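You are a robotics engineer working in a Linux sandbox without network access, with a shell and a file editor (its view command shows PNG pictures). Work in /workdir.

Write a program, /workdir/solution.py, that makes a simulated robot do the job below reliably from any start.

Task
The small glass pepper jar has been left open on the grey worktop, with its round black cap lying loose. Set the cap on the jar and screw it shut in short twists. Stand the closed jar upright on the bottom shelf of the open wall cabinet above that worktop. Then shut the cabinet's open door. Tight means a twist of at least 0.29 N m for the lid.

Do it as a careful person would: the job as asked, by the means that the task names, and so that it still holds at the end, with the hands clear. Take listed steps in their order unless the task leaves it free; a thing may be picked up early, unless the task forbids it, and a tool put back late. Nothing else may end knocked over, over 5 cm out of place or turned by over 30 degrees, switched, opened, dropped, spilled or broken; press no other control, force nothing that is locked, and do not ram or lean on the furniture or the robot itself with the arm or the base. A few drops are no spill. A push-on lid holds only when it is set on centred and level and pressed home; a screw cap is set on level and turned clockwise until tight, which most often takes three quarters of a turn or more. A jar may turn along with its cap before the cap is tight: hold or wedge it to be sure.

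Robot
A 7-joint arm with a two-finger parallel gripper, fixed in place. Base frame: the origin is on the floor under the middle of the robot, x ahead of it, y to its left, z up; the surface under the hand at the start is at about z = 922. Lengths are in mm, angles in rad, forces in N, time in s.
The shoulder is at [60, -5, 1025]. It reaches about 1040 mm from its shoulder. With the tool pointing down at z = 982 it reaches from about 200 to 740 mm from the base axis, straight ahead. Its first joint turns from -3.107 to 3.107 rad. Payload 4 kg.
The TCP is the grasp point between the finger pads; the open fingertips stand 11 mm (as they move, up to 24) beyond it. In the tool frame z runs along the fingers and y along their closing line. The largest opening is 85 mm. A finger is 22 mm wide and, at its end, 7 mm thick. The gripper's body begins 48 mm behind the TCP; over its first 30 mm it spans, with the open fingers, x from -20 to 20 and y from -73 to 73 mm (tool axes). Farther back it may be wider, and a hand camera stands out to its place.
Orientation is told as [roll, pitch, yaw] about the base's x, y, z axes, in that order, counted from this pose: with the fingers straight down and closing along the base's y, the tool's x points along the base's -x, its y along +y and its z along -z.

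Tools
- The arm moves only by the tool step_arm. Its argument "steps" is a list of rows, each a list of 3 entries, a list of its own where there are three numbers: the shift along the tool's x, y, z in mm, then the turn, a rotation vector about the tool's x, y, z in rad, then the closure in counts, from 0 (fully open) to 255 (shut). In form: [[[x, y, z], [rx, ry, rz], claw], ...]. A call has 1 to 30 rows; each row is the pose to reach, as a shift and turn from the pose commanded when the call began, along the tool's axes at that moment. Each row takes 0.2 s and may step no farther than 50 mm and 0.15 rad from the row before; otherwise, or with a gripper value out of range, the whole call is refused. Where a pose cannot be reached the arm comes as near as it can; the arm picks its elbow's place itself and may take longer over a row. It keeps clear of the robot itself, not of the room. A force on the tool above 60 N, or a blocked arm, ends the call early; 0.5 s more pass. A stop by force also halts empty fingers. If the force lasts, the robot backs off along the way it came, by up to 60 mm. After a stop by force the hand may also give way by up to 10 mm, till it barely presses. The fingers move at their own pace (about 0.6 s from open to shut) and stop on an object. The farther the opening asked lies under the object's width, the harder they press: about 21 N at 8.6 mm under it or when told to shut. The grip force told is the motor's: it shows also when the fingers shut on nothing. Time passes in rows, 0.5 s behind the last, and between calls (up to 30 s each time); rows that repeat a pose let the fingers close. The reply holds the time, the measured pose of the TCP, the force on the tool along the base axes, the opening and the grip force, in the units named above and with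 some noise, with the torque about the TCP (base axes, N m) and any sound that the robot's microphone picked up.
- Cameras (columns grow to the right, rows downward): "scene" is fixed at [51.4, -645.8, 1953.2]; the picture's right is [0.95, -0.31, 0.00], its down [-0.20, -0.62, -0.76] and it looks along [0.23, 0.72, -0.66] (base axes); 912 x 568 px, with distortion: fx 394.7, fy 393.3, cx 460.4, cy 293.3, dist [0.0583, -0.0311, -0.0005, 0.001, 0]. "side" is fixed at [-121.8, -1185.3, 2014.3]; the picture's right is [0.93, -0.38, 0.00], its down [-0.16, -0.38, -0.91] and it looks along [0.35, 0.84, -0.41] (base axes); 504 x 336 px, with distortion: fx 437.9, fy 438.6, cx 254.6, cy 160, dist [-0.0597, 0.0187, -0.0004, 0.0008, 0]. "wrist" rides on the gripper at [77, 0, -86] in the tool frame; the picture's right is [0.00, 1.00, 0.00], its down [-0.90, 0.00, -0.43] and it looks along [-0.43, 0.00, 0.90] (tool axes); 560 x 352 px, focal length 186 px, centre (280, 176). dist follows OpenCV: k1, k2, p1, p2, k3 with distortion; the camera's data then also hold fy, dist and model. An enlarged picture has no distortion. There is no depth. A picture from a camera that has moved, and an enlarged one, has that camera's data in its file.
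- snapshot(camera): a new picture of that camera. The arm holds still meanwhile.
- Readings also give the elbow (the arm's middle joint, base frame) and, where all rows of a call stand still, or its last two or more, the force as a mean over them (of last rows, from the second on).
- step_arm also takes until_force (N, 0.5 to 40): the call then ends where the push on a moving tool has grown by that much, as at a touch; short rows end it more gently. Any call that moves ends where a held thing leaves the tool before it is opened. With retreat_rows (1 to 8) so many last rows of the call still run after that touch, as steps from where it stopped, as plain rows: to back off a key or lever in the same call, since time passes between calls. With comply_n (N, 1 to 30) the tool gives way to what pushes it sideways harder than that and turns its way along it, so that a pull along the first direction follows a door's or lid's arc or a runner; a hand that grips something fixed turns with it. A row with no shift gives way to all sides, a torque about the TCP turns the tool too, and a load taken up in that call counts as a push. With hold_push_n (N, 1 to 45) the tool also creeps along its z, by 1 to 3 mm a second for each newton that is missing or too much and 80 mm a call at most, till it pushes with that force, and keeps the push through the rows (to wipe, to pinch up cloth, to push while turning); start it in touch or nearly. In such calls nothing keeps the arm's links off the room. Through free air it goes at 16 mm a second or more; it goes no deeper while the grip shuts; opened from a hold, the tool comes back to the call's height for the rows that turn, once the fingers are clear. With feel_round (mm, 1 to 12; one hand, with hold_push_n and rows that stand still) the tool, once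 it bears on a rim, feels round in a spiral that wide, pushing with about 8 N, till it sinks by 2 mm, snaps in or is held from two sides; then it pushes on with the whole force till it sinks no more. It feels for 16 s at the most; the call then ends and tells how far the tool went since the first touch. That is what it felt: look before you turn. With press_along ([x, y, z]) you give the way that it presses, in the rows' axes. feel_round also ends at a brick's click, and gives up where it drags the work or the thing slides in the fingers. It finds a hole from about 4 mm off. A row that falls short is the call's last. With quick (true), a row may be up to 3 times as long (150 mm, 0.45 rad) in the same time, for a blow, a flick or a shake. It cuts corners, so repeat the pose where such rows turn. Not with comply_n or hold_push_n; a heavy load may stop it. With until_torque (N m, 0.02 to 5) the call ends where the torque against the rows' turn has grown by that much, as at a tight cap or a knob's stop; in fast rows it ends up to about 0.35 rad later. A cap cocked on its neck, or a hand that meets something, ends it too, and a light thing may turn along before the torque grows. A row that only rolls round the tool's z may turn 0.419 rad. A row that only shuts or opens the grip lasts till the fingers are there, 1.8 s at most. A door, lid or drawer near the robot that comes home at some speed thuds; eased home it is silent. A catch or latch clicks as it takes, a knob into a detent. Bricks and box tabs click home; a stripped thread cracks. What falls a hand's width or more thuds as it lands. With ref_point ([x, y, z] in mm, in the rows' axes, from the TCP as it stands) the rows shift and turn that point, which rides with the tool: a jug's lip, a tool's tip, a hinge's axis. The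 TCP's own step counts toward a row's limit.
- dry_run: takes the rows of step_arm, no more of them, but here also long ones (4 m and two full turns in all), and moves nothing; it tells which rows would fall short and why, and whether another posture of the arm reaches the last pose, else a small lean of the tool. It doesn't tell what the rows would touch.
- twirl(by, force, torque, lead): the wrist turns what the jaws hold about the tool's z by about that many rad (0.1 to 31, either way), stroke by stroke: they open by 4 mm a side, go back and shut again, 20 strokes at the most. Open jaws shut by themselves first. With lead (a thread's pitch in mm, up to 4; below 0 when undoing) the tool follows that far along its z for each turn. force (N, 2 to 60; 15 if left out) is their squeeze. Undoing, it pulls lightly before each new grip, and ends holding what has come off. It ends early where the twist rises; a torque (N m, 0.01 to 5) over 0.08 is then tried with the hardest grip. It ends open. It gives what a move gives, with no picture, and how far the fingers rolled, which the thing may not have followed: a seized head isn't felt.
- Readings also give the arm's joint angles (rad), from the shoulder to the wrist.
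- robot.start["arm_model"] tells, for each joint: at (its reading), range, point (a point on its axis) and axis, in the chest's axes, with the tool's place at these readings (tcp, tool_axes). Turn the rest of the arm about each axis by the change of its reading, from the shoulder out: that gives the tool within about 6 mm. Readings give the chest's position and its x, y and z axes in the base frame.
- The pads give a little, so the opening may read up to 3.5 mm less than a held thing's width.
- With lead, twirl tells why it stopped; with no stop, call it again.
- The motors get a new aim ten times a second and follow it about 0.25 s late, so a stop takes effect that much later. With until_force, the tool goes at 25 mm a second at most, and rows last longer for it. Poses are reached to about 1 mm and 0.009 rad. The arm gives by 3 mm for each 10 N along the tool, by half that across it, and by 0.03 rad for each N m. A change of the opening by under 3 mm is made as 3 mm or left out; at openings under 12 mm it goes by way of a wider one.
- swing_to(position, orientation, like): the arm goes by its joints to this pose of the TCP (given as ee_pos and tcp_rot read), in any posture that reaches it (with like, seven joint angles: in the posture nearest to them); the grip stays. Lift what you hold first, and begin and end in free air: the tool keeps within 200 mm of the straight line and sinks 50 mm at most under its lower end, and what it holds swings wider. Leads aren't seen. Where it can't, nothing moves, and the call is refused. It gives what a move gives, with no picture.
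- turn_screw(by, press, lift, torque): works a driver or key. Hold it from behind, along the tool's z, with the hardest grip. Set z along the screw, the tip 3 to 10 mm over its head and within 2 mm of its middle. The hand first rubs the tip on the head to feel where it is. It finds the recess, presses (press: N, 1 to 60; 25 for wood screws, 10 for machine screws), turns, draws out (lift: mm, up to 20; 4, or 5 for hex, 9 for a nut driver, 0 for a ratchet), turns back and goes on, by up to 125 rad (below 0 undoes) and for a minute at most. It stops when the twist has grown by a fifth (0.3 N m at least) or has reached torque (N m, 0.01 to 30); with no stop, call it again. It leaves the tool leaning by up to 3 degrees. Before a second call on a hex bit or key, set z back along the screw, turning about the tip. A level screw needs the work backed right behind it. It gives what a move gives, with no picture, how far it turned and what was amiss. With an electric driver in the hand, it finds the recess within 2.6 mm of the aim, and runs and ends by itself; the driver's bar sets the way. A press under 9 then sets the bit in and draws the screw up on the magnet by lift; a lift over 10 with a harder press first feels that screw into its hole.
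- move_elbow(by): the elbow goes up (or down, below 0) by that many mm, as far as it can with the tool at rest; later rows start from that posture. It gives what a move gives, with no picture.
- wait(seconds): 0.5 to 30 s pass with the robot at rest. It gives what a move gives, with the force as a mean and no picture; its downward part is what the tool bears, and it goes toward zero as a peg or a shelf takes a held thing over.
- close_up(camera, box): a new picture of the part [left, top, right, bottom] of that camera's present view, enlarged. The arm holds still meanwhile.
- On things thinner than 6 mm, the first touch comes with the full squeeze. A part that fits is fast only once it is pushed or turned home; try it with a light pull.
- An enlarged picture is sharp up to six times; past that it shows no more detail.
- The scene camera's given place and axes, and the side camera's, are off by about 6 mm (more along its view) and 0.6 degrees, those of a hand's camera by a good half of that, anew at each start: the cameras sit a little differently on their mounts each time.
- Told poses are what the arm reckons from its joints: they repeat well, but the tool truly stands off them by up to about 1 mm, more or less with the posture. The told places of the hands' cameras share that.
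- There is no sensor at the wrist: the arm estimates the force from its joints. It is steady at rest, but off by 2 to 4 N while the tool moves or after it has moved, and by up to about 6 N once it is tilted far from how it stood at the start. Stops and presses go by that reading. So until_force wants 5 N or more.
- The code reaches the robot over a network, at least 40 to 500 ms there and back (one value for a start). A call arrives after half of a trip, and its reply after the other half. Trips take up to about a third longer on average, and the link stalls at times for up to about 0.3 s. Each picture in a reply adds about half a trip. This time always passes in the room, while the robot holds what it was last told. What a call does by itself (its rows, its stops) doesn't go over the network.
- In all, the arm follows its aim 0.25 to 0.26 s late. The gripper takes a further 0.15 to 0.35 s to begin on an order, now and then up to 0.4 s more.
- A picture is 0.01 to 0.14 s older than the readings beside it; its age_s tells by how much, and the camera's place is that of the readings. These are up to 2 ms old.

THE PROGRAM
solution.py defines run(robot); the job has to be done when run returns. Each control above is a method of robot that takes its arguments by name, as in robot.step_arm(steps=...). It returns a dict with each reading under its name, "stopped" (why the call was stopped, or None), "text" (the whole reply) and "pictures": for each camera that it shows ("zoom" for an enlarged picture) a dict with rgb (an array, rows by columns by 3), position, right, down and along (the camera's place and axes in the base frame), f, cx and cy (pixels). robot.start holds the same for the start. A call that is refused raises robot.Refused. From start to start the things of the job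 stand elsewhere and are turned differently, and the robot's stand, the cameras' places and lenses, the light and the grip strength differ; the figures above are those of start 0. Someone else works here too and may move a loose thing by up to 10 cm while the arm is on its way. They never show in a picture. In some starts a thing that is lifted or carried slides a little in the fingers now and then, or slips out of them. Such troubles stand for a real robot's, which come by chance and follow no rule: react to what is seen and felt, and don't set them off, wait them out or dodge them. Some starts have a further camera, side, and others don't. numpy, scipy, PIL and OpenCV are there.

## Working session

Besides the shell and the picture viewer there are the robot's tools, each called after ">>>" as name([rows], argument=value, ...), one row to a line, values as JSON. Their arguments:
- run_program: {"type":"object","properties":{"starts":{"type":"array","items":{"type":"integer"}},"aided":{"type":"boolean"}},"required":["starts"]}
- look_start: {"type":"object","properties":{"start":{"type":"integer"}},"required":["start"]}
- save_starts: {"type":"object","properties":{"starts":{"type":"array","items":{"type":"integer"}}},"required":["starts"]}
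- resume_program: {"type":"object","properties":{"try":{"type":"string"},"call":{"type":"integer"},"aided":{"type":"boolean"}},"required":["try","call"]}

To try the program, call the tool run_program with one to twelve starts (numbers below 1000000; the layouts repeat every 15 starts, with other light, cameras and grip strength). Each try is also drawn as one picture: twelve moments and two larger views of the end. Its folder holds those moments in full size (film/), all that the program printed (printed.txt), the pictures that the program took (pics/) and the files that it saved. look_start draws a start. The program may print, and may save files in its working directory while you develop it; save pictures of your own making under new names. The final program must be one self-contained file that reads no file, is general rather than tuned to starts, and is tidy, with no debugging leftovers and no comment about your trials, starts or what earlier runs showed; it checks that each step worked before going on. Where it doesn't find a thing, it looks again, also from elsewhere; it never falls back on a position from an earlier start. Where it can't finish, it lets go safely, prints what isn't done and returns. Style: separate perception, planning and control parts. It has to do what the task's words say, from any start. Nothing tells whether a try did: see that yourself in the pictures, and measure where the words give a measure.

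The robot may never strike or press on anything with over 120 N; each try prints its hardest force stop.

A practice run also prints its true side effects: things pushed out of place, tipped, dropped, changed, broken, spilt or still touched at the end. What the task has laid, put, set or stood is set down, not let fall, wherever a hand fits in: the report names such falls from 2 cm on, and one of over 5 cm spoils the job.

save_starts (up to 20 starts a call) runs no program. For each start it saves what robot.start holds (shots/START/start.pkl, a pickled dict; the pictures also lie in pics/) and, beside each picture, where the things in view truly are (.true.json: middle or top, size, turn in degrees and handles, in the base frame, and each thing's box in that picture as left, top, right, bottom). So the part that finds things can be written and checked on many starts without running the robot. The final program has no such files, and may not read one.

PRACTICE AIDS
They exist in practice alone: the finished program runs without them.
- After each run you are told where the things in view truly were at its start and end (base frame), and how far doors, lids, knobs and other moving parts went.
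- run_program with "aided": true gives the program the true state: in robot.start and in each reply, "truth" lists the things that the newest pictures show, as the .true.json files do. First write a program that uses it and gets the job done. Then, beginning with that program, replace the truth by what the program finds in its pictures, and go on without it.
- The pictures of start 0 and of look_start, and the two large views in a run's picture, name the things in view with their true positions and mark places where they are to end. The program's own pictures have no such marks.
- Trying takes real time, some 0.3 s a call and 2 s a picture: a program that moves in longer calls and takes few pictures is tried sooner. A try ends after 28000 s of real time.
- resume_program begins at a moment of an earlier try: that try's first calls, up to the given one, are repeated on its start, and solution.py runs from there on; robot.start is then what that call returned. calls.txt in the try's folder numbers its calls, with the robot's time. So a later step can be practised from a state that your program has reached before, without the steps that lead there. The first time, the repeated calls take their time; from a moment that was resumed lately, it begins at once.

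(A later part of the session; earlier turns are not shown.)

```bash
cd /workdir && grep -n "until_torque\|twirl" dev/*.py | cut -c1-260; for r in 003 004 005 006 007 008 009 010; do echo "=== $r"; cut -c1-230 runs/${r}_start0/printed.txt | tail -40; done | head -230
```

```text
dev/e1.py:22:        a.step([[[0,0,0],[0,0,0.15*k],255] for k in range(1,4)],'tw',hold_push_n=10,until_torque=0.3,full=True)
dev/e4.py:11:        a.last=robot.twirl(by=6.0,force=15,torque=0.32,lead=3.0); a.log('twirl',True)
=== 003
move t 89.6 p [613.9, -52.9, 1024.1] r [-0.005, -0.002, -2.689] F [-0.4, -0.6, 0.9] M [0.22, -0.03, 0.2] w 54.7 g 0.1 q [-0.29, 0.658, -0.403, 1.044, 0.239, 1.487, 0.394]  
grip t 91.7 p [614.2, -53.2, 1025.0] r [-0.005, -0.002, -2.688] F [-0.6, 0.3, 3.4] M [0.17, -0.1, 0.11] w 38.9 g 20.6 q [-0.29, 0.658, -0.403, 1.038, 0.239, 1.491, 0.398]  
push t 93.3 p [614.4, -53.1, 1025.0] r [-0.003, 0.0, -2.688] F [-2.5, -0.9, 15.3] M [0.2, 0.09, 0.16] w 38.9 g 20.5 q [-0.29, 0.658, -0.403, 1.04, 0.239, 1.487, 0.398]  
tw15 t 94.9 p [614.8, -51.4, 1024.7] r [-0.007, 0.005, 3.1] F [-3.1, 0.1, 13.7] M [0.18, -0.27, 0.13] w 38.9 g 20.5 q [-0.237, 0.637, -0.284, 1.052, 0.161, 1.466, -0.052]  
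tw15 t 96.5 p [615.5, -52.7, 1024.5] r [-0.009, 0.007, 2.6] F [-1.2, -0.6, 14.0] M [0.23, -0.25, 0.19] w 38.9 g 21.1 q [-0.18, 0.625, -0.164, 1.059, 0.093, 1.456, -0.504]  
wait t 97.7 p [615.5, -52.7, 1024.5] r [-0.009, 0.007, 2.599] F [-1.2, -0.6, 13.9] M [0.21, -0.22, 0.16] w 38.9 g 21.2 q [-0.18, 0.625, -0.164, 1.059, 0.091, 1.456, -0.506]  
     TRUTH jar [617.0, -53.0, 972.0] 109.0 0 lid [616.0, -53.0, 1017.0] 10.0 0 rel 261.0
grip t 99.7 p [615.8, -52.8, 1024.6] r [-0.007, 0.005, 2.601] F [-1.5, -0.7, 1.8] M [0.21, -0.18, 0.04] w 54.7 g 0.1 q [-0.178, 0.625, -0.162, 1.058, 0.093, 1.457, -0.504]  
wait t 100.8 p [615.8, -52.8, 1024.6] r [-0.007, 0.005, 2.599] F [-1.5, -0.6, 1.9] M [0.22, -0.19, 0.02] w 54.7 g 0.0 q [-0.178, 0.625, -0.162, 1.058, 0.093, 1.457, -0.506]  
move t 103.2 p [613.5, -54.2, 1019.9] r [-0.005, -0.01, -2.681] F [-2.8, -1.1, 1.1] M [0.2, -0.28, 0.05] w 54.7 g 0.1 q [-0.274, 0.66, -0.37, 1.047, 0.225, 1.484, 0.415]  
grip t 104.8 p [613.5, -54.2, 1019.8] r [-0.005, -0.01, -2.683] F [-2.2, -0.9, 1.2] M [0.11, -0.2, 0.1] w 38.9 g 21.1 q [-0.274, 0.66, -0.37, 1.047, 0.223, 1.484, 0.414]  
push t 106.4 p [613.5, -54.3, 1019.5] r [0.002, 0.002, -2.683] F [-6.4, -1.9, 23.9] M [0.25, -0.07, 0.11] w 38.9 g 21.3 q [-0.278, 0.651, -0.37, 1.065, 0.222, 1.461, 0.414]  
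tw25 t 108.0 p [615.4, -53.2, 1018.6] r [0.002, 0.012, 3.105] F [-1.4, -1.4, 23.1] M [0.45, -0.06, 0.13] w 38.9 g 20.3 q [-0.22, 0.632, -0.25, 1.075, 0.15, 1.438, -0.038]  
tw25 t 109.6 p [616.5, -55.7, 1018.6] r [-0.002, 0.014, 2.601] F [3.4, -2.7, 25.5] M [-0.01, 0.22, 0.28] w 38.9 g 21.3 q [-0.161, 0.625, -0.126, 1.075, 0.08, 1.433, -0.492]  
wait t 110.8 p [616.5, -55.7, 1018.6] r [-0.002, 0.014, 2.599] F [3.3, -2.6, 25.5] M [-0.04, 0.25, 0.23] w 38.9 g 21.3 q [-0.161, 0.625, -0.126, 1.075, 0.079, 1.433, -0.494]  
     TRUTH jar [620.0, -58.0, 972.0] 53.0 0 lid [620.0, -58.0, 1017.0] -47.0 0 rel 260.0
grip t 112.8 p [616.3, -55.9, 1018.6] r [0.0, 0.014, 2.597] F [0.1, -0.1, 0.5] M [0.06, 0.26, 0.09] w 55.2 g 0.0 q [-0.161, 0.623, -0.124, 1.077, 0.079, 1.433, -0.494]  
wait t 114.0 p [616.3, -55.9, 1018.6] r [0.0, 0.014, 2.597] F [0.0, -0.2, 0.6] M [0.08, 0.24, 0.1] w 55.2 g 0.0 q [-0.161, 0.623, -0.124, 1.077, 0.079, 1.433, -0.494]  
move t 116.3 p [612.6, -52.9, 1011.5] r [-0.016, -0.016, -2.681] F [0.4, -0.4, 2.6] M [0.15, 0.06, 0.11] w 55.2 g 0.6 q [-0.264, 0.665, -0.342, 1.058, 0.201, 1.471, 0.428]  
grip t 118.2 p [612.5, -52.3, 1012.5] r [-0.019, -0.017, -2.683] F [-1.4, -1.2, 4.6] M [0.25, -0.01, 0.21] w 43.2 g 20.8 q [-0.262, 0.665, -0.34, 1.052, 0.199, 1.478, 0.426]  
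push t 119.8 p [613.3, -52.0, 1012.2] r [-0.016, 0.003, -2.683] F [-4.6, -1.2, 34.1] M [0.35, 0.11, 0.07] w 42.8 g 20.7 q [-0.271, 0.656, -0.344, 1.073, 0.192, 1.449, 0.429]  
tw35 t 121.4 p [613.2, -47.4, 1012.1] r [-0.024, 0.004, 3.114] F [-5.6, 4.8, 35.8] M [0.76, -0.07, 0.17] w 42.8 g 20.1 q [-0.216, 0.635, -0.229, 1.093, 0.11, 1.426, -0.012]  
tw35 t 123.0 p [615.3, -44.7, 1011.9] r [-0.033, 0.0, 2.616] F [-4.7, 6.3, 34.1] M [0.8, -0.56, 0.32] w 42.8 g 20.6 q [-0.154, 0.621, -0.108, 1.105, 0.033, 1.405, -0.464]  
wait t 124.2 p [615.4, -44.9, 1011.9] r [-0.033, 0.0, 2.614] F [-4.6, 6.2, 33.8] M [0.81, -0.59, 0.29] w 42.8 g 20.6 q [-0.154, 0.62, -0.108, 1.105, 0.033, 1.405, -0.466]  
     TRUTH jar [620.0, -48.0, 973.0] 3.0 3 lid [623.0, -47.0, 1017.0] -97.0 3 rel 260.0
grip t 125.8 p [612.1, -51.7, 987.2] r [0.003, -0.024, 2.599] F [-0.4, -0.2, 1.3] M [0.11, 0.06, 0.14] w 55.7 g 0.0 q [-0.147, 0.653, -0.094, 1.124, 0.051, 1.391, -0.48]  
wait t 127.0 p [612.1, -51.8, 987.3] r [0.003, -0.024, 2.599] F [-0.4, -0.3, 1.3] M [0.09, 0.07, 0.14] w 55.7 g 0.0 q [-0.147, 0.653, -0.094, 1.124, 0.051, 1.391, -0.48]  
move t 129.4 p [614.1, -54.0, 1029.4] r [0.005, -0.002, -2.679] F [-0.1, -0.1, 0.3] M [0.16, 0.15, 0.15] w 55.7 g 0.0 q [-0.244, 0.641, -0.309, 1.037, 0.188, 1.489, 0.44]  
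grip t 131.3 p [614.2, -54.2, 1029.8] r [0.005, -0.002, -2.681] F [0.4, 0.1, 0.4] M [0.16, 0.24, 0.14] w 38.9 g 21.3 q [-0.244, 0.639, -0.309, 1.037, 0.188, 1.489, 0.44]  
push t 132.9 p [616.2, -54.2, 1022.0] r [0.012, 0.019, -2.68] F [-3.1, -1.3, 30.3] M [0.31, 0.2, 0.0] w 38.4 g 20.5 q [-0.251, 0.632, -0.309, 1.077, 0.185, 1.436, 0.44]  
tw45 t 135.0 p [617.6, -54.5, 1013.6] r [0.004, 0.03, 3.1] F [-0.7, -1.2, 41.3] M [0.15, 0.44, 0.13] w 41.2 g 20.8 q [-0.192, 0.621, -0.187, 1.105, 0.113, 1.395, -0.017]  
tw45 t 136.6 p [618.9, -53.9, 1012.6] r [-0.023, 0.026, 2.608] F [-3.6, 0.5, 43.5] M [0.62, -0.07, 0.12] w 41.6 g 20.7 q [-0.14, 0.614, -0.07, 1.11, 0.031, 1.386, -0.456]  
wait t 137.8 p [618.7, -54.3, 1012.1] r [-0.026, 0.025, 2.604] F [-4.0, 0.5, 41.4] M [0.53, -0.14, 0.08] w 41.6 g 20.6 q [-0.141, 0.614, -0.07, 1.112, 0.028, 1.384, -0.457]  
     TRUTH jar [617.0, -53.0, 972.0] -46.0 1 lid [617.0, -52.0, 1017.0] -146.0 1 rel 260.0
grip t 140.0 p [619.8, -54.6, 1011.4] r [-0.025, 0.024, 2.604] F [-2.0, 0.1, 1.7] M [0.08, -0.03, 0.04] w 55.2 g 0.1 q [-0.14, 0.614, -0.068, 1.112, 0.028, 1.382, -0.457]  
wait t 141.2 p [619.8, -54.6, 1011.4] r [-0.025, 0.024, 2.604] F [-2.1, 0.1, 1.7] M [0.08, -0.06, 0.05] w 55.2 g 0.0 q [-0.14, 0.614, -0.068, 1.114, 0.028, 1.382, -0.457]  
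move t 143.6 p [610.4, -53.7, 998.2] r [-0.007, -0.035, -2.689] F [-1.8, 0.4, -0.8] M [0.05, -0.18, 0.0] w 55.2 g 0.0 q [-0.227, 0.665, -0.276, 1.087, 0.18, 1.443, 0.431]  
grip t 144.9 p [610.8, -52.9, 998.1] r [-0.007, -0.035, -2.691] F [-1.8, -0.6, -1.5] M [0.19, -0.24, -0.01] w 85.1 g 0.0 q [-0.225, 0.667, -0.274, 1.086, 0.18, 1.445, 0.429]  
move t 146.0 p [610.9, -53.2, 1058.4] r [-0.007, -0.033, -2.689] F [-0.9, -1.2, 1.3] M [0.27, 0.04, 0.07] w 85.1 g 0.0 q [-0.209, 0.651, -0.271, 0.918, 0.171, 1.623, 0.447]  
     TRUTH jar [618.0, -55.0, 972.0] -46.0 0 lid [618.0, -55.0, 1017.0] -146.0 0 rel 260.0
=== 004
tw20 t 139.2 p [616.5, -57.1, 1001.0] r [0.002, 0.025, 3.045] F [-1.7, -0.9, 18.4] M [-0.13, -0.24, 0.27] w 41.6 g 21.1 q [-0.192, 0.627, -0.173, 1.134, 0.105, 1.365, -0.063]  
tw20 t 140.3 p [616.4, -56.8, 1000.8] r [-0.003, 0.025, 2.951] F [-2.4, -1.1, 18.4] M [0.01, -0.22, 0.26] w 41.6 g 20.9 q [-0.183, 0.625, -0.15, 1.136, 0.089, 1.363, -0.147]  
     TRUTH jar [620.0, -58.0, 972.0] 5.0 0 lid [620.0, -58.0, 1017.0] -95.0 0 rel 260.0
wait t 141.7 p [616.4, -56.7, 1000.8] r [-0.005, 0.025, 2.95] F [-2.3, -1.1, 18.6] M [0.01, -0.12, 0.23] w 41.6 g 20.4 q [-0.183, 0.623, -0.15, 1.136, 0.089, 1.361, -0.147]  
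up t 143.3 p [614.6, -55.8, 1003.4] r [-0.005, 0.005, 2.95] F [-0.6, -1.6, -0.8] M [0.35, 0.03, 0.04] w 41.6 g 20.5 q [-0.18, 0.632, -0.148, 1.114, 0.086, 1.396, -0.147]  
wait t 144.5 p [614.8, -56.1, 1004.1] r [-0.005, 0.007, 2.948] F [-0.6, -1.8, -0.8] M [0.4, 0.02, 0.05] w 41.6 g 20.6 q [-0.18, 0.63, -0.148, 1.114, 0.086, 1.396, -0.147]  
up t 145.3 p [614.7, -56.0, 1014.5] r [-0.005, 0.007, 2.948] F [-2.4, -0.4, -2.4] M [0.08, -0.24, 0.09] w 41.6 g 20.5 q [-0.18, 0.627, -0.148, 1.087, 0.084, 1.428, -0.147]  
     TRUTH jar [618.0, -57.0, 985.0] 4.0 0 lid [618.0, -57.0, 1030.0] -95.0 0 rel 261.0
move t 146.8 p [617.5, -57.4, 1061.7] r [0.002, -0.002, -2.885] F [-1.2, 0.0, -1.5] M [0.06, -0.08, -0.06] w 41.6 g 21.6 q [-0.209, 0.641, -0.239, 0.92, 0.143, 1.597, 0.276]  
move t 147.6 p [618.7, -56.7, 1057.9] r [0.0, -0.004, -2.878] F [0.1, -0.2, 1.1] M [-0.07, 0.31, 0.16] w 41.6 g 21.1 q [-0.208, 0.644, -0.239, 0.927, 0.145, 1.587, 0.283]  
move t 149.4 p [616.9, -56.7, 1038.9] r [0.0, -0.004, -2.878] F [-1.1, -0.9, 0.8] M [0.19, -0.01, 0.1] w 41.6 g 20.8 q [-0.213, 0.642, -0.239, 0.99, 0.143, 1.527, 0.278]  
push t 151.7 p [617.2, -57.3, 1000.8] r [0.0, 0.005, -2.876] F [-4.4, 0.1, 15.2] M [0.27, 0.12, 0.09] w 41.6 g 20.6 q [-0.223, 0.649, -0.237, 1.101, 0.143, 1.403, 0.274]  
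tw32 t 152.9 p [618.9, -57.1, 992.7] r [-0.002, 0.014, -2.965] F [0.5, -1.9, 19.9] M [0.55, 0.18, 0.26] w 41.6 g 20.8 q [-0.215, 0.649, -0.216, 1.126, 0.129, 1.367, 0.194]  
tw32 t 154.1 p [618.7, -57.3, 992.6] r [-0.002, 0.014, -3.054] F [-5.4, 0.0, 30.0] M [0.15, 0.14, 0.35] w 41.6 g 21.0 q [-0.204, 0.648, -0.195, 1.126, 0.115, 1.365, 0.113]  
     TRUTH jar [621.0, -57.0, 972.0] 20.0 0 lid [621.0, -57.0, 1017.0] -80.0 0 rel 260.0
tw32 t 155.4 p [618.8, -57.2, 992.6] r [-0.002, 0.016, -3.14] F [-2.7, 0.2, 29.4] M [0.34, 0.32, 0.23] w 41.6 g 20.7 q [-0.194, 0.644, -0.173, 1.129, 0.103, 1.361, 0.037]  
tw32 t 156.6 p [619.2, -57.2, 992.5] r [-0.002, 0.019, 3.051] F [-3.3, -2.6, 31.9] M [0.6, 0.35, 0.18] w 41.6 g 20.4 q [-0.182, 0.641, -0.15, 1.133, 0.091, 1.354, -0.047]  
tw32 t 157.8 p [619.6, -57.0, 992.6] r [-0.002, 0.023, 2.962] F [-3.1, 0.6, 31.5] M [0.44, 0.3, 0.31] w 41.6 g 20.6 q [-0.169, 0.639, -0.127, 1.136, 0.079, 1.351, -0.129]  
     TRUTH jar [622.0, -58.0, 972.0] 5.0 0 lid [622.0, -58.0, 1017.0] -95.0 0 rel 260.0
wait t 159.2 p [619.8, -57.0, 992.6] r [-0.002, 0.026, 2.958] F [-2.9, 0.8, 30.8] M [0.35, 0.2, 0.28] w 41.6 g 20.7 q [-0.169, 0.637, -0.127, 1.14, 0.079, 1.346, -0.133]  
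up t 160.8 p [617.5, -57.0, 996.0] r [0.001, -0.007, 2.955] F [-1.0, -1.1, -0.3] M [0.15, 0.0, 0.01] w 41.6 g 20.9 q [-0.164, 0.651, -0.122, 1.1, 0.077, 1.401, -0.134]  
wait t 161.9 p [617.6, -57.0, 996.1] r [0.002, -0.005, 2.955] F [-0.6, -1.0, -0.1] M [0.14, 0.06, -0.02] w 41.6 g 21.1 q [-0.164, 0.649, -0.122, 1.101, 0.077, 1.4, -0.134]  
up t 162.7 p [617.5, -56.7, 1005.7] r [0.002, -0.005, 2.955] F [-0.7, -0.3, -1.9] M [0.16, -0.11, -0.09] w 41.6 g 20.8 q [-0.164, 0.646, -0.122, 1.079, 0.075, 1.428, -0.133]  
     TRUTH jar [619.0, -57.0, 985.0] 4.0 2 lid [620.0, -57.0, 1030.0] -95.0 2 rel 261.0
move t 164.3 p [619.8, -57.4, 1062.9] r [0.004, -0.001, -2.879] F [-1.6, -1.4, -0.3] M [0.22, -0.23, 0.07] w 41.6 g 21.1 q [-0.197, 0.642, -0.215, 0.909, 0.131, 1.599, 0.29]  
move t 165.1 p [620.2, -56.6, 1057.7] r [-0.005, 0.005, -2.89] F [-0.6, -0.6, 0.1] M [0.33, -0.04, -0.05] w 41.6 g 21.3 q [-0.202, 0.642, -0.216, 0.929, 0.122, 1.58, 0.281]  
move t 166.9 p [620.3, -57.3, 1039.5] r [-0.005, 0.005, -2.89] F [-1.9, -1.9, 0.4] M [0.45, -0.12, 0.15] w 41.6 g 20.7 q [-0.206, 0.644, -0.215, 0.983, 0.122, 1.524, 0.279]  
push t 169.2 p [620.1, -56.7, 992.9] r [-0.005, 0.007, -2.89] F [-2.7, -1.8, 2.7] M [0.46, -0.47, 0.15] w 41.6 g 20.7 q [-0.213, 0.658, -0.213, 1.108, 0.126, 1.382, 0.272]  
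tw45 t 170.4 p [620.5, -55.8, 992.5] r [-0.002, 0.023, -2.974] F [-9.0, -0.3, 26.3] M [0.56, -0.39, 0.19] w 41.6 g 20.8 q [-0.204, 0.646, -0.194, 1.131, 0.112, 1.354, 0.194]  
tw45 t 171.6 p [622.1, -55.0, 991.7] r [0.002, 0.039, -3.063] F [-8.4, 3.4, 41.7] M [-0.09, -0.22, 0.21] w 42.1 g 20.4 q [-0.192, 0.637, -0.171, 1.147, 0.101, 1.33, 0.112]  
     TRUTH jar [624.0, -55.0, 972.0] 20.0 0 lid [624.0, -55.0, 1017.0] -80.0 0 rel 260.0
tw45 t 173.0 p [623.5, -54.5, 991.3] r [0.002, 0.044, 3.133] F [-6.1, 2.6, 43.2] M [0.16, -0.16, 0.32] w 42.3 g 20.4 q [-0.176, 0.634, -0.148, 1.154, 0.091, 1.318, 0.03]  
tw45 t 174.2 p [624.7, -53.9, 991.2] r [0.0, 0.045, 3.046] F [-2.4, 3.1, 43.6] M [0.1, -0.15, 0.29] w 42.3 g 20.3 q [-0.162, 0.634, -0.126, 1.15, 0.079, 1.318, -0.051]  
tw45 t 175.3 p [625.6, -53.9, 990.5] r [-0.01, 0.046, 2.957] F [-1.1, 3.2, 41.7] M [0.07, -0.25, 0.25] w 42.8 g 20.2 q [-0.155, 0.634, -0.105, 1.15, 0.059, 1.316, -0.127]  
     TRUTH jar [627.0, -54.0, 972.0] 6.0 0 lid [627.0, -54.0, 1017.0] -94.0 0 rel 260.0
wait t 176.7 p [625.6, -53.9, 990.4] r [-0.01, 0.045, 2.953] F [-2.0, 3.3, 42.6] M [-0.01, -0.32, 0.19] w 42.8 g 20.2 q [-0.155, 0.634, -0.105, 1.15, 0.058, 1.316, -0.129]  
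up t 178.3 p [619.5, -57.0, 994.1] r [-0.005, 0.0, 2.946] F [-1.1, -0.1, -1.0] M [0.32, -0.1, 0.1] w 42.8 g 20.0 q [-0.157, 0.651, -0.099, 1.105, 0.056, 1.389, -0.129]  
wait t 179.5 p [619.8, -56.9, 994.7] r [-0.005, 0.0, 2.946] F [-1.0, -0.2, -1.1] M [0.32, -0.08, 0.1] w 42.8 g 20.7 q [-0.157, 0.649, -0.099, 1.105, 0.056, 1.389, -0.129]  
up t 180.3 p [619.4, -57.0, 1005.2] r [-0.005, 0.0, 2.946] F [-2.1, 1.3, -1.3] M [-0.17, -0.17, -0.09] w 42.8 g 20.7 q [-0.155, 0.644, -0.099, 1.08, 0.056, 1.419, -0.127]  
     TRUTH jar [621.0, -58.0, 986.0] 5.0 1 lid [622.0, -58.0, 1031.0] -95.0 1 rel 260.0
=== 005
tw20 t 157.6 p [619.0, -54.5, 1049.3] r [-0.001, 0.012, 3.044] F [-0.7, -1.7, 20.2] M [0.52, 0.27, 0.17] w 23.9 g 1.6 q [-0.171, 0.627, -0.152, 0.977, 0.087, 1.531, -0.051]  
tw20 t 158.8 p [619.2, -54.9, 1049.3] r [-0.005, 0.012, 2.953] F [-2.0, -0.1, 20.2] M [0.15, -0.05, 0.28] w 23.9 g 1.4 q [-0.162, 0.627, -0.131, 0.976, 0.073, 1.532, -0.134]  
     TRUTH jar [620.0, -54.0, 972.0] -71.0 0 lid [620.0, -54.0, 1017.0] -171.0 0 rel 260.0
wait t 160.1 p [619.2, -54.9, 1049.3] r [-0.003, 0.012, 2.951] F [-2.1, 0.0, 20.2] M [0.14, -0.06, 0.26] w 23.9 g 0.9 q [-0.162, 0.625, -0.129, 0.976, 0.073, 1.532, -0.134]  
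up t 161.7 p [617.9, -54.9, 1052.2] r [-0.002, -0.002, 2.95] F [0.6, 0.7, 0.6] M [0.0, 0.24, 0.04] w 23.2 g 0.1 q [-0.161, 0.632, -0.127, 0.953, 0.073, 1.56, -0.136]  
wait t 162.9 p [617.7, -54.9, 1052.1] r [-0.002, -0.002, 2.95] F [0.4, 0.6, 0.6] M [0.02, 0.23, 0.03] w 23.2 g 0.0 q [-0.161, 0.632, -0.127, 0.953, 0.073, 1.562, -0.136]  
up t 163.7 p [617.8, -54.8, 1062.1] r [-0.002, -0.002, 2.95] F [-1.7, 0.2, 0.3] M [0.2, -0.08, -0.23] w 23.2 g 0.1 q [-0.159, 0.632, -0.127, 0.922, 0.072, 1.592, -0.134]  
     TRUTH jar [620.0, -54.0, 972.0] -71.0 0 lid [620.0, -54.0, 1017.0] -171.0 0 rel 260.0
move t 165.3 p [619.5, -54.7, 1061.3] r [-0.002, -0.002, -2.883] F [-0.6, -1.0, 2.6] M [0.3, 0.03, 0.08] w 23.2 g 0.0 q [-0.195, 0.644, -0.216, 0.913, 0.129, 1.597, 0.283]  
move t 166.1 p [620.6, -53.6, 1057.9] r [-0.002, -0.002, -2.885] F [-1.8, -0.3, 1.4] M [0.17, -0.16, 0.15] w 23.2 g 0.0 q [-0.192, 0.648, -0.216, 0.916, 0.127, 1.592, 0.279]  
move t 167.8 p [620.4, -53.9, 1049.6] r [-0.002, 0.0, -2.885] F [-1.7, -0.8, 1.8] M [0.15, -0.22, 0.17] w 23.2 g 0.5 q [-0.195, 0.646, -0.215, 0.946, 0.127, 1.562, 0.278] STOP stopped in row 6: the force on the tool changed by as 
push t 170.2 p [619.7, -52.9, 1048.8] r [0.016, 0.014, -2.885] F [-5.1, -0.7, 31.7] M [0.2, 0.04, 0.21] w 26.0 g 3.9 q [-0.19, 0.628, -0.211, 0.983, 0.134, 1.524, 0.269]  
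tw32 t 171.3 p [620.7, -52.9, 1048.7] r [0.011, 0.019, -2.964] F [-3.4, 0.2, 31.9] M [0.11, 0.35, 0.25] w 25.5 g 3.9 q [-0.185, 0.627, -0.195, 0.983, 0.12, 1.52, 0.199]  
< truncated lines 99-121 >
... [626.3, -55.0, 1011.9] r [0.0, 0.036, 2.96] F [-0.7, 1.0, 45.3] M [0.23, 0.38, 0.23] w 88.1 g 0.0 q [-0.143, 0.634, -0.091, 1.082, 0.058, 1.395, -0.12]  
up t 197.5 p [622.5, -57.0, 1019.6] r [-0.004, 0.003, 2.948] F [0.1, -0.5, 5.5] M [0.08, 0.08, -0.06] w 87.6 g 0.8 q [-0.147, 0.644, -0.087, 1.033, 0.051, 1.463, -0.122]  
wait t 198.7 p [622.6, -57.0, 1019.5] r [-0.002, 0.003, 2.948] F [0.1, -0.3, 5.7] M [0.05, 0.08, -0.08] w 87.6 g 0.8 q [-0.147, 0.646, -0.087, 1.031, 0.051, 1.463, -0.122]  
up t 200.1 p [623.0, -56.6, 1033.5] r [-0.004, 0.009, 2.948] F [-1.5, -0.2, 3.9] M [0.02, -0.12, 0.15] w 38.0 g 6.2 q [-0.145, 0.639, -0.087, 1.0, 0.049, 1.497, -0.122] STOP stopped in row 1: the held thing left the tool; the comm
     TRUTH jar [626.0, -53.0, 973.0] -113.0 2 lid [626.0, -51.0, 1017.0] 143.0 2 rel 256.0
=== 006
grip t 146.3 p [602.5, -42.2, 1027.9] r [-0.004, 0.0, -2.983] F [-1.5, -0.3, 0.8] M [0.02, -0.05, 0.07] w 38.4 g 21.0 q [-0.126, 0.588, -0.084, 1.105, 0.044, 1.45, 0.209]  
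tw12 t 148.5 p [603.6, -41.8, 1028.1] r [0.002, 0.002, 3.058] F [-1.2, -0.3, 12.1] M [0.17, 0.01, 0.14] w 38.4 g 20.3 q [-0.091, 0.588, -0.026, 1.105, 0.016, 1.449, -0.016]  
grip t 151.4 p [603.5, -41.8, 1028.2] r [0.002, 0.002, 3.058] F [-1.4, -0.1, 0.7] M [0.14, -0.07, 0.11] w 55.7 g 0.0 q [-0.091, 0.586, -0.026, 1.105, 0.016, 1.449, -0.016]  
CAL 12 11.5 0.14 0.13 0.11 0.12 [603.5, -41.8, 1028.2]
move t 153.7 p [602.4, -41.8, 1020.7] r [-0.005, -0.005, -2.981] F [-0.9, -1.0, 0.0] M [0.21, -0.06, 0.02] w 55.7 g 0.1 q [-0.124, 0.595, -0.082, 1.117, 0.042, 1.438, 0.209]  
move t 154.5 p [603.1, -42.6, 1027.7] r [-0.002, 0.003, -2.983] F [-2.0, 0.8, 0.5] M [-0.03, -0.29, 0.01] w 55.7 g 0.1 q [-0.124, 0.586, -0.08, 1.108, 0.044, 1.445, 0.209]  
grip t 156.6 p [603.0, -42.5, 1027.6] r [0.0, 0.002, -2.983] F [-1.9, 0.9, 0.3] M [-0.04, -0.29, 0.0] w 38.9 g 19.9 q [-0.122, 0.586, -0.08, 1.108, 0.044, 1.445, 0.209]  
tw22 t 158.8 p [602.6, -41.8, 1027.3] r [0.0, 0.016, 3.065] F [-5.1, 0.1, 22.7] M [0.1, 0.05, 0.14] w 39.1 g 20.8 q [-0.094, 0.574, -0.026, 1.129, 0.014, 1.422, -0.009]  
grip t 161.7 p [603.5, -42.1, 1027.3] r [0.0, 0.016, 3.063] F [-1.5, 0.8, 1.8] M [-0.05, -0.17, 0.11] w 54.7 g 0.0 q [-0.093, 0.576, -0.026, 1.127, 0.014, 1.424, -0.009]  
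CAL 22 20.9 0.14 0.14 0.11 0.06 [603.5, -42.1, 1027.3]
     TRUTH jar [605.0, -42.0, 972.0] -110.0 0 lid [605.0, -42.0, 1018.0] -69.0 0 rel 41.0
move t 163.9 p [604.6, -42.4, 1012.7] r [-0.003, -0.017, -2.984] F [-1.6, -0.2, -0.1] M [0.15, -0.03, 0.1] w 54.7 g 0.1 q [-0.119, 0.614, -0.077, 1.11, 0.045, 1.438, 0.206]  
move t 164.7 p [604.0, -41.3, 1028.5] r [-0.004, 0.002, -2.986] F [-1.9, -1.5, 0.7] M [0.29, -0.16, 0.07] w 54.7 g 0.1 q [-0.12, 0.592, -0.079, 1.1, 0.04, 1.452, 0.206]  
grip t 166.1 p [604.2, -41.4, 1028.3] r [-0.004, 0.002, -2.986] F [-2.0, -2.0, 0.9] M [0.34, -0.22, 0.08] w 38.4 g 20.3 q [-0.12, 0.592, -0.079, 1.098, 0.04, 1.452, 0.206]  
tw12 t 168.3 p [604.4, -41.8, 1028.0] r [-0.005, 0.007, 3.056] F [-1.8, -0.1, 12.8] M [0.32, 0.21, 0.13] w 38.4 g 21.1 q [-0.094, 0.586, -0.024, 1.107, 0.007, 1.442, -0.012]  
grip t 171.2 p [604.4, -41.7, 1028.1] r [-0.007, 0.007, 3.056] F [0.2, -0.1, 0.9] M [0.15, 0.03, 0.08] w 55.7 g 0.0 q [-0.094, 0.585, -0.024, 1.108, 0.007, 1.442, -0.01]  
CAL 12 11.9 0.13 0.12 0.08 0.05 [604.4, -41.7, 1028.1]
move t 173.5 p [605.3, -42.4, 1019.9] r [0.005, -0.007, -2.986] F [-2.1, -0.6, 1.1] M [0.15, -0.23, 0.2] w 55.7 g 0.0 q [-0.113, 0.602, -0.073, 1.108, 0.049, 1.438, 0.202]  
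move t 174.3 p [604.7, -41.2, 1028.4] r [-0.004, -0.002, -2.978] F [-1.3, 0.1, 0.8] M [0.11, -0.05, 0.04] w 55.7 g 0.1 q [-0.119, 0.595, -0.077, 1.091, 0.042, 1.461, 0.215]  
grip t 176.2 p [604.6, -41.6, 1028.2] r [0.0, 0.003, -2.977] F [-1.0, -1.8, 0.4] M [0.33, -0.06, 0.11] w 39.1 g 20.6 q [-0.119, 0.59, -0.077, 1.1, 0.042, 1.45, 0.215]  
tw22 t 178.4 p [604.6, -42.1, 1027.9] r [-0.002, 0.016, 3.063] F [-5.1, -2.5, 21.8] M [0.39, 0.22, 0.1] w 39.1 g 20.6 q [-0.093, 0.579, -0.023, 1.117, 0.01, 1.429, -0.007]  
grip t 181.3 p [605.5, -42.1, 1027.8] r [-0.002, 0.016, 3.063] F [-1.2, 0.2, 1.3] M [0.04, 0.04, 0.01] w 55.2 g 0.0 q [-0.091, 0.579, -0.021, 1.117, 0.01, 1.429, -0.007]  
CAL 22 20.4 0.1 0.1 0.01 0.01 [605.5, -42.1, 1027.8]
     TRUTH jar [606.0, -42.0, 972.0] -111.0 0 lid [606.0, -42.0, 1018.0] -96.0 0 rel 15.0
move t 183.5 p [605.4, -41.7, 1012.7] r [-0.003, -0.017, -2.988] F [0.1, -0.7, 1.1] M [0.26, 0.1, 0.08] w 54.7 g 0.0 q [-0.115, 0.614, -0.072, 1.107, 0.042, 1.438, 0.204]  
move t 184.3 p [605.8, -41.9, 1028.1] r [0.0, 0.002, -2.979] F [-0.8, 0.6, 0.0] M [0.14, 0.07, 0.07] w 55.2 g 0.1 q [-0.117, 0.595, -0.075, 1.094, 0.04, 1.454, 0.213]  
grip t 185.9 p [605.8, -41.8, 1028.6] r [0.0, 0.0, -2.979] F [0.1, -0.5, 0.8] M [0.35, 0.16, 0.09] w 38.9 g 21.0 q [-0.117, 0.595, -0.073, 1.089, 0.042, 1.457, 0.213]  
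tw12 t 188.2 p [605.9, -41.9, 1028.4] r [0.0, 0.005, 3.063] F [-3.4, 0.1, 12.5] M [0.12, 0.0, 0.15] w 38.9 g 20.8 q [-0.089, 0.59, -0.019, 1.096, 0.01, 1.45, -0.007]  
grip t 191.1 p [605.8, -41.8, 1028.5] r [0.0, 0.003, 3.063] F [-1.3, -0.1, 1.8] M [0.1, -0.13, 0.11] w 54.7 g 0.0 q [-0.089, 0.59, -0.019, 1.096, 0.01, 1.45, -0.005]  
CAL 12 10.7 0.15 0.12 0.11 0.11 [605.8, -41.8, 1028.4]
move t 193.2 p [605.7, -42.1, 1019.9] r [-0.002, -0.004, -2.983] F [-1.1, 1.2, 1.8] M [-0.11, 0.0, 0.08] w 54.7 g 0.0 q [-0.117, 0.602, -0.072, 1.107, 0.038, 1.438, 0.211]  
move t 194.0 p [606.6, -42.4, 1029.1] r [0.002, 0.005, -2.985] F [0.3, 0.1, 0.9] M [0.22, 0.2, 0.17] w 54.7 g 0.1 q [-0.115, 0.593, -0.07, 1.093, 0.04, 1.452, 0.209]  
grip t 196.1 p [606.7, -42.3, 1028.9] r [0.0, 0.005, -2.985] F [-0.6, 0.1, 0.4] M [0.19, 0.03, 0.18] w 38.9 g 20.6 q [-0.115, 0.593, -0.072, 1.093, 0.04, 1.452, 0.209]  
tw22 t 198.2 p [606.6, -42.3, 1028.5] r [0.0, 0.014, 3.06] F [-6.1, -0.6, 21.9] M [-0.13, 0.14, 0.12] w 38.9 g 20.9 q [-0.087, 0.588, -0.016, 1.103, 0.009, 1.438, -0.009]  
grip t 201.2 p [607.1, -42.5, 1028.6] r [-0.002, 0.016, 3.06] F [-1.2, 1.1, 0.2] M [0.0, -0.08, 0.12] w 55.2 g 0.0 q [-0.089, 0.585, -0.016, 1.108, 0.007, 1.433, -0.007]  
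CAL 22 21.6 0.12 0.09 0.12 0.12 [607.1, -42.5, 1028.5]
     TRUTH jar [607.0, -42.0, 972.0] -111.0 0 lid [607.0, -42.0, 1018.0] -124.0 0 rel 347.0
grip t 204.0 p [607.1, -42.4, 1028.5] r [-0.002, 0.016, 3.06] F [-1.2, 1.0, 0.3] M [0.0, -0.07, 0.15] w 85.1 g 0.0 q [-0.089, 0.585, -0.016, 1.108, 0.007, 1.433, -0.007]  
move t 205.0 p [605.8, -41.0, 1064.3] r [0.005, 0.005, 3.06] F [-1.4, -1.0, -0.4] M [0.29, -0.09, 0.18] w 85.1 g 0.0 q [-0.08, 0.581, -0.012, 0.997, 0.012, 1.557, -0.012]  
move t 205.8 p [605.5, -42.6, 1080.5] r [0.005, 0.007, 3.058] F [-0.4, 0.4, 0.4] M [0.01, 0.07, 0.21] w 85.1 g 0.0 q [-0.082, 0.583, -0.01, 0.946, 0.01, 1.607, -0.009]  
=== 007
CAL 12 9.8 0.03 0.0 -0.02 [619.7, -55.5, 1028.2]
CAL 22 20.8 0.18 0.15 0.14 [622.2, -55.3, 1027.7]
     TRUTH jar [620.0, -67.0, 973.0] -86.0 5 lid [619.0, -63.0, 1018.0] 174.0 5 rel 260.0
CAL 12 11.2 0.11 0.07 0.08 [619.5, -61.9, 1029.1]
CAL 22 23.0 0.18 0.09 0.08 [619.5, -65.5, 1026.9]
     TRUTH jar [618.0, -68.0, 972.0] -105.0 0 lid [618.0, -68.0, 1017.0] 155.0 0 rel 260.0
CAL 12 11.5 0.1 -0.03 -0.04 [618.6, -69.6, 1027.6]
CAL 22 21.2 0.04 -0.08 -0.07 [619.4, -67.8, 1028.7]
     TRUTH jar [619.0, -68.0, 972.0] -125.0 0 lid [619.0, -68.0, 1017.0] 135.0 0 rel 260.0
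move t 223.4 p [617.3, -67.9, 1065.4] r [-0.004, 0.004, 3.121] F [-0.8, 0.3, 1.7] M [-0.11, 0.04, 0.0] w 55.2 g 0.0 q [-0.182, 0.632, -0.127, 0.913, 0.073, 1.599, 0.059]  
move t 225.1 p [619.5, -67.4, 1062.0] r [-0.002, 0.004, -2.885] F [-1.6, -1.2, 1.0] M [0.17, -0.03, 0.08] w 0.0 g 17.1 q [-0.204, 0.642, -0.183, 0.911, 0.106, 1.593, 0.316]  
move t 225.9 p [619.1, -68.6, 1057.7] r [0.005, -0.002, -2.887] F [0.2, -0.2, 1.8] M [0.07, 0.22, 0.01] w 0.0 g 16.3 q [-0.201, 0.642, -0.18, 0.923, 0.113, 1.585, 0.314]  
move t 227.7 p [619.0, -68.6, 1049.8] r [0.007, 0.002, -2.887] F [-0.3, -0.9, 2.2] M [0.3, 0.01, 0.15] w 0.0 g 16.9 q [-0.202, 0.641, -0.18, 0.953, 0.112, 1.553, 0.311] STOP stopped in row 6: the force on the tool changed by as mu
push t 229.9 p [618.9, -68.3, 1049.0] r [0.014, 0.014, -2.888] F [-7.1, 0.1, 45.3] M [0.08, 0.47, 0.18] w 0.0 g 10.8 q [-0.202, 0.63, -0.178, 0.976, 0.113, 1.527, 0.309]  
tw45 t 231.2 p [619.3, -68.4, 1049.1] r [0.012, 0.023, -2.988] F [-3.8, -0.9, 41.9] M [0.05, 0.36, 0.27] w 0.0 g 11.3 q [-0.194, 0.623, -0.155, 0.986, 0.098, 1.515, 0.218]  
tw45 t 232.4 p [619.5, -69.1, 1048.8] r [0.012, 0.024, -3.088] F [-6.1, -2.5, 45.7] M [0.12, 0.25, 0.28] w 0.0 g 10.8 q [-0.182, 0.621, -0.131, 0.986, 0.086, 1.515, 0.126]  
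     TRUTH jar [620.0, -67.0, 972.0] -128.0 0 lid [620.0, -67.0, 1017.0] 130.0 0 rel 258.0
tw45 t 233.7 p [619.6, -70.0, 1049.1] r [0.009, 0.025, 3.089] F [-4.7, -1.3, 44.9] M [0.01, 0.51, 0.41] w 0.0 g 11.3 q [-0.173, 0.621, -0.108, 0.984, 0.07, 1.515, 0.03]  
tw45 t 234.9 p [619.7, -71.0, 1049.1] r [0.004, 0.022, 2.983] F [-3.6, -2.9, 44.0] M [0.0, 0.39, 0.34] w 0.0 g 11.5 q [-0.164, 0.623, -0.084, 0.979, 0.054, 1.52, -0.065]  
tw45 t 236.1 p [619.6, -71.5, 1049.0] r [0.005, 0.021, 2.882] F [-6.1, -3.7, 45.3] M [0.09, 0.32, 0.35] w 0.0 g 11.1 q [-0.152, 0.623, -0.059, 0.977, 0.044, 1.524, -0.157]  
tw45 t 237.3 p [619.1, -71.5, 1048.9] r [0.002, 0.028, 2.775] F [-5.4, -2.8, 44.0] M [-0.11, 0.32, 0.21] w 0.0 g 10.7 q [-0.141, 0.614, -0.035, 0.991, 0.028, 1.51, -0.255]  
     TRUTH jar [620.0, -67.0, 972.0] -131.0 0 lid [620.0, -67.0, 1017.0] 126.0 0 rel 257.0
up t 239.1 p [618.5, -67.7, 1052.5] r [0.005, -0.003, 2.772] F [-1.4, -0.8, 1.3] M [0.17, -0.1, 0.02] w 0.0 g 16.7 q [-0.134, 0.637, -0.031, 0.937, 0.024, 1.571, -0.262]  
up t 239.8 p [619.0, -68.0, 1063.2] r [0.005, -0.002, 2.772] F [-1.9, -0.6, -0.2] M [0.2, -0.21, 0.09] w 0.0 g 16.9 q [-0.134, 0.637, -0.031, 0.904, 0.023, 1.604, -0.26]  
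     TRUTH jar [620.0, -67.0, 972.0] -131.0 0 lid [620.0, -67.0, 1017.0] 126.0 0 rel 257.0
move t 241.8 p [620.0, -67.7, 1061.2] r [0.0, 0.0, -2.887] F [0.0, -0.2, 0.9] M [0.22, -0.01, 0.03] w 12.0 g 0.1 q [-0.192, 0.644, -0.161, 0.906, 0.096, 1.599, 0.321]  
move t 242.6 p [620.9, -66.1, 1058.8] r [0.0, 0.0, -2.88] F [-1.0, -0.5, 0.7] M [0.25, -0.15, 0.08] w 12.0 g 0.1 q [-0.19, 0.646, -0.161, 0.911, 0.098, 1.59, 0.325]  
move t 244.4 p [620.1, -66.9, 1050.0] r [0.0, 0.0, -2.88] F [-1.3, 0.3, 2.1] M [0.12, -0.18, 0.19] w 12.0 g 0.1 q [-0.194, 0.644, -0.161, 0.944, 0.096, 1.56, 0.325] STOP stopped in row 6: the force on the tool changed by as much a
push t 246.6 p [619.5, -66.4, 1049.3] r [0.012, 0.019, -2.88] F [-7.6, -0.1, 44.1] M [0.15, 0.19, 0.18] w 13.6 g 2.8 q [-0.194, 0.625, -0.161, 0.983, 0.098, 1.52, 0.321]  
tw45 t 248.0 p [620.4, -66.4, 1049.4] r [0.005, 0.021, -2.976] F [-4.6, 0.7, 45.2] M [0.14, 0.49, 0.38] w 13.6 g 3.0 q [-0.185, 0.627, -0.14, 0.976, 0.082, 1.522, 0.236]  
tw45 t 249.3 p [620.9, -66.7, 1049.4] r [0.002, 0.026, -3.084] F [-4.1, 0.3, 45.3] M [0.12, 0.29, 0.26] w 13.6 g 2.9 q [-0.176, 0.623, -0.115, 0.979, 0.066, 1.517, 0.136]  
     TRUTH jar [622.0, -66.0, 972.0] -142.0 0 lid [622.0, -66.0, 1017.0] 114.0 0 rel 256.0
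tw45 t 250.6 p [621.3, -67.1, 1049.5] r [0.001, 0.03, 3.091] F [-3.0, -0.1, 43.6] M [0.11, 0.18, 0.3] w 13.6 g 2.7 q [-0.164, 0.62, -0.089, 0.984, 0.052, 1.511, 0.038]  
tw45 t 251.8 p [621.6, -67.5, 1049.5] r [0.0, 0.026, 2.99] F [-2.2, -0.7, 45.0] M [-0.09, 0.32, 0.27] w 13.6 g 2.5 q [-0.152, 0.623, -0.066, 0.977, 0.04, 1.518, -0.054]  
tw45 t 253.1 p [621.6, -67.9, 1049.2] r [-0.002, 0.028, 2.883] F [-1.0, -0.3, 43.8] M [0.02, 0.31, 0.25] w 13.6 g 2.8 q [-0.14, 0.62, -0.04, 0.983, 0.026, 1.513, -0.152]  
tw45 t 254.3 p [621.4, -68.5, 1049.2] r [-0.005, 0.03, 2.782] F [-2.3, -1.7, 44.9] M [0.03, 0.38, 0.22] w 13.6 g 2.8 q [-0.131, 0.618, -0.017, 0.986, 0.014, 1.51, -0.243]  
     TRUTH jar [622.0, -68.0, 972.0] -164.0 0 lid [622.0, -68.0, 1017.0] 90.0 0 rel 254.0
up t 256.2 p [619.5, -66.9, 1052.5] r [-0.002, 0.0, 2.772] F [-0.8, -1.0, 0.1] M [0.24, 0.04, 0.01] w 12.0 g 0.1 q [-0.129, 0.634, -0.014, 0.944, 0.007, 1.564, -0.253] STOP stopped in row 5: the held thing left the tool; the comma
up t 257.0 p [619.2, -66.7, 1062.9] r [-0.002, 0.0, 2.772] F [-0.4, 1.4, -0.5] M [0.01, 0.1, 0.15] w 12.0 g 0.1 q [-0.127, 0.632, -0.014, 0.913, 0.007, 1.595, -0.251]  
     TRUTH jar [622.0, -69.0, 972.0] -165.0 0 lid [622.0, -69.0, 1017.0] 90.0 0 rel 255.0
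=== 008
     TRUTH jar [618.0, -55.0, 972.0] -46.0 0 lid [618.0, -55.0, 1017.0] -146.0 0 rel 260.0
FREE [-0.02, 0.14, 0.0, 0.17, 0.09, 0.18, -0.02, 0.08, -0.02, 0.07, 0.02, -0.09, 0.05, -0.04, -0.11, -0.03] 0.029375000000000002
     TRUTH jar [622.0, -55.0, 972.0] -69.0 0 lid [622.0, -55.0, 1017.0] -173.0 0 rel 256.0
    [621.0, -54.2, 1049.2] [0.023, 0.024, -2.555] [-1.4, 0.3, 45.9] 15.2
     TRUTH jar [622.0, -58.0, 972.0] -91.0 0 lid [622.0, -58.0, 1017.0] 164.0 0 rel 255.0
    [620.7, -57.2, 1048.4] [0.012, 0.031, -3.042] [-1.6, -2.2, 42.8] 17.9
     TRUTH jar [620.0, -58.0, 972.0] -117.0 0 lid [620.0, -58.0, 1017.0] 137.0 0 rel 254.0
    [618.9, -57.3, 1048.5] [-0.005, 0.031, 2.765] [-3.5, -1.8, 44.8] 17.9
     TRUTH jar [621.0, -55.0, 972.0] -143.0 0 lid [621.0, -55.0, 1017.0] 111.0 0 rel 254.0
    [619.1, -55.5, 1049.1] [-0.026, 0.017, 2.281] [-5.0, 0.3, 45.9] 11.5
PUSH 45 [0.36, 0.41, 0.34, 0.3, 0.35, 0.22, 0.08, 0.25, 0.2, 0.3, 0.32, 0.29, 0.49, 0.33, 0.2, 0.14] 0.28625 [44.6, 45.7, 45.3, 45.9, 44.1, 41.8, 44.4, 42.8, 44.8, 46.4, 46.2, 44.8, 45.5, 44.5, 44.7, 45.9]
     TRUTH jar [621.0, -55.0, 972.0] -143.0 0 lid [621.0, -55.0, 1017.0] 111.0 0 rel 254.0
     TRUTH jar [627.0, -55.0, 972.0] -169.0 0 lid [627.0, -55.0, 1017.0] 85.0 0 rel 254.0
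    [624.6, -52.5, 1048.3] [0.025, 0.028, -2.555] [-1.9, 0.9, 53.0] 16.1
     TRUTH jar [627.0, -60.0, 972.0] 166.0 0 lid [627.0, -60.0, 1017.0] 59.0 0 rel 253.0
    [625.8, -57.0, 1049.2] [0.016, 0.042, -3.039] [0.2, -1.6, 54.3] 9.7
     TRUTH jar [624.0, -62.0, 972.0] 140.0 0 lid [624.0, -62.0, 1017.0] 32.0 0 rel 252.0
    [623.6, -59.1, 1049.1] [-0.006, 0.035, 2.763] [-3.3, -3.6, 55.8] 8.7
     TRUTH jar [622.0, -58.0, 972.0] 113.0 0 lid [622.0, -58.0, 1017.0] 5.0 0 rel 252.0
    [622.5, -57.0, 1049.2] [-0.021, 0.021, 2.286] [-7.0, -1.1, 54.5] 8.1
PUSH 55 [0.14, 0.22, 0.18, 0.24, 0.37, 0.28, 0.18, 0.2, 0.34, 0.29, 0.38, 0.5, 0.41, 0.33, 0.38, 0.51] 0.309375 [53.0, 51.0, 53.4, 53.0, 53.1, 55.5, 54.4, 54.3, 54.8, 57.5, 54.9, 55.8, 56.3, 55.3, 56.3, 54.5]
     TRUTH jar [622.0, -58.0, 972.0] 112.0 0 lid [622.0, -58.0, 1017.0] 4.0 0 rel 252.0
move t 230.2 p [622.3, -58.6, 1061.1] r [0.0, -0.004, 3.14] F [-2.2, -0.5, 1.1] M [0.36, -0.19, 0.02] w 75.2 g 0.1 q [-0.131, 0.644, -0.059, 0.899, 0.035, 1.602, 0.084]  
move t 231.0 p [622.6, -56.9, 1062.7] r [0.002, 0.005, 3.14] F [-0.5, 0.6, -0.8] M [0.1, 0.02, 0.04] w 75.2 g 0.0 q [-0.127, 0.637, -0.058, 0.908, 0.037, 1.593, 0.08]  
```

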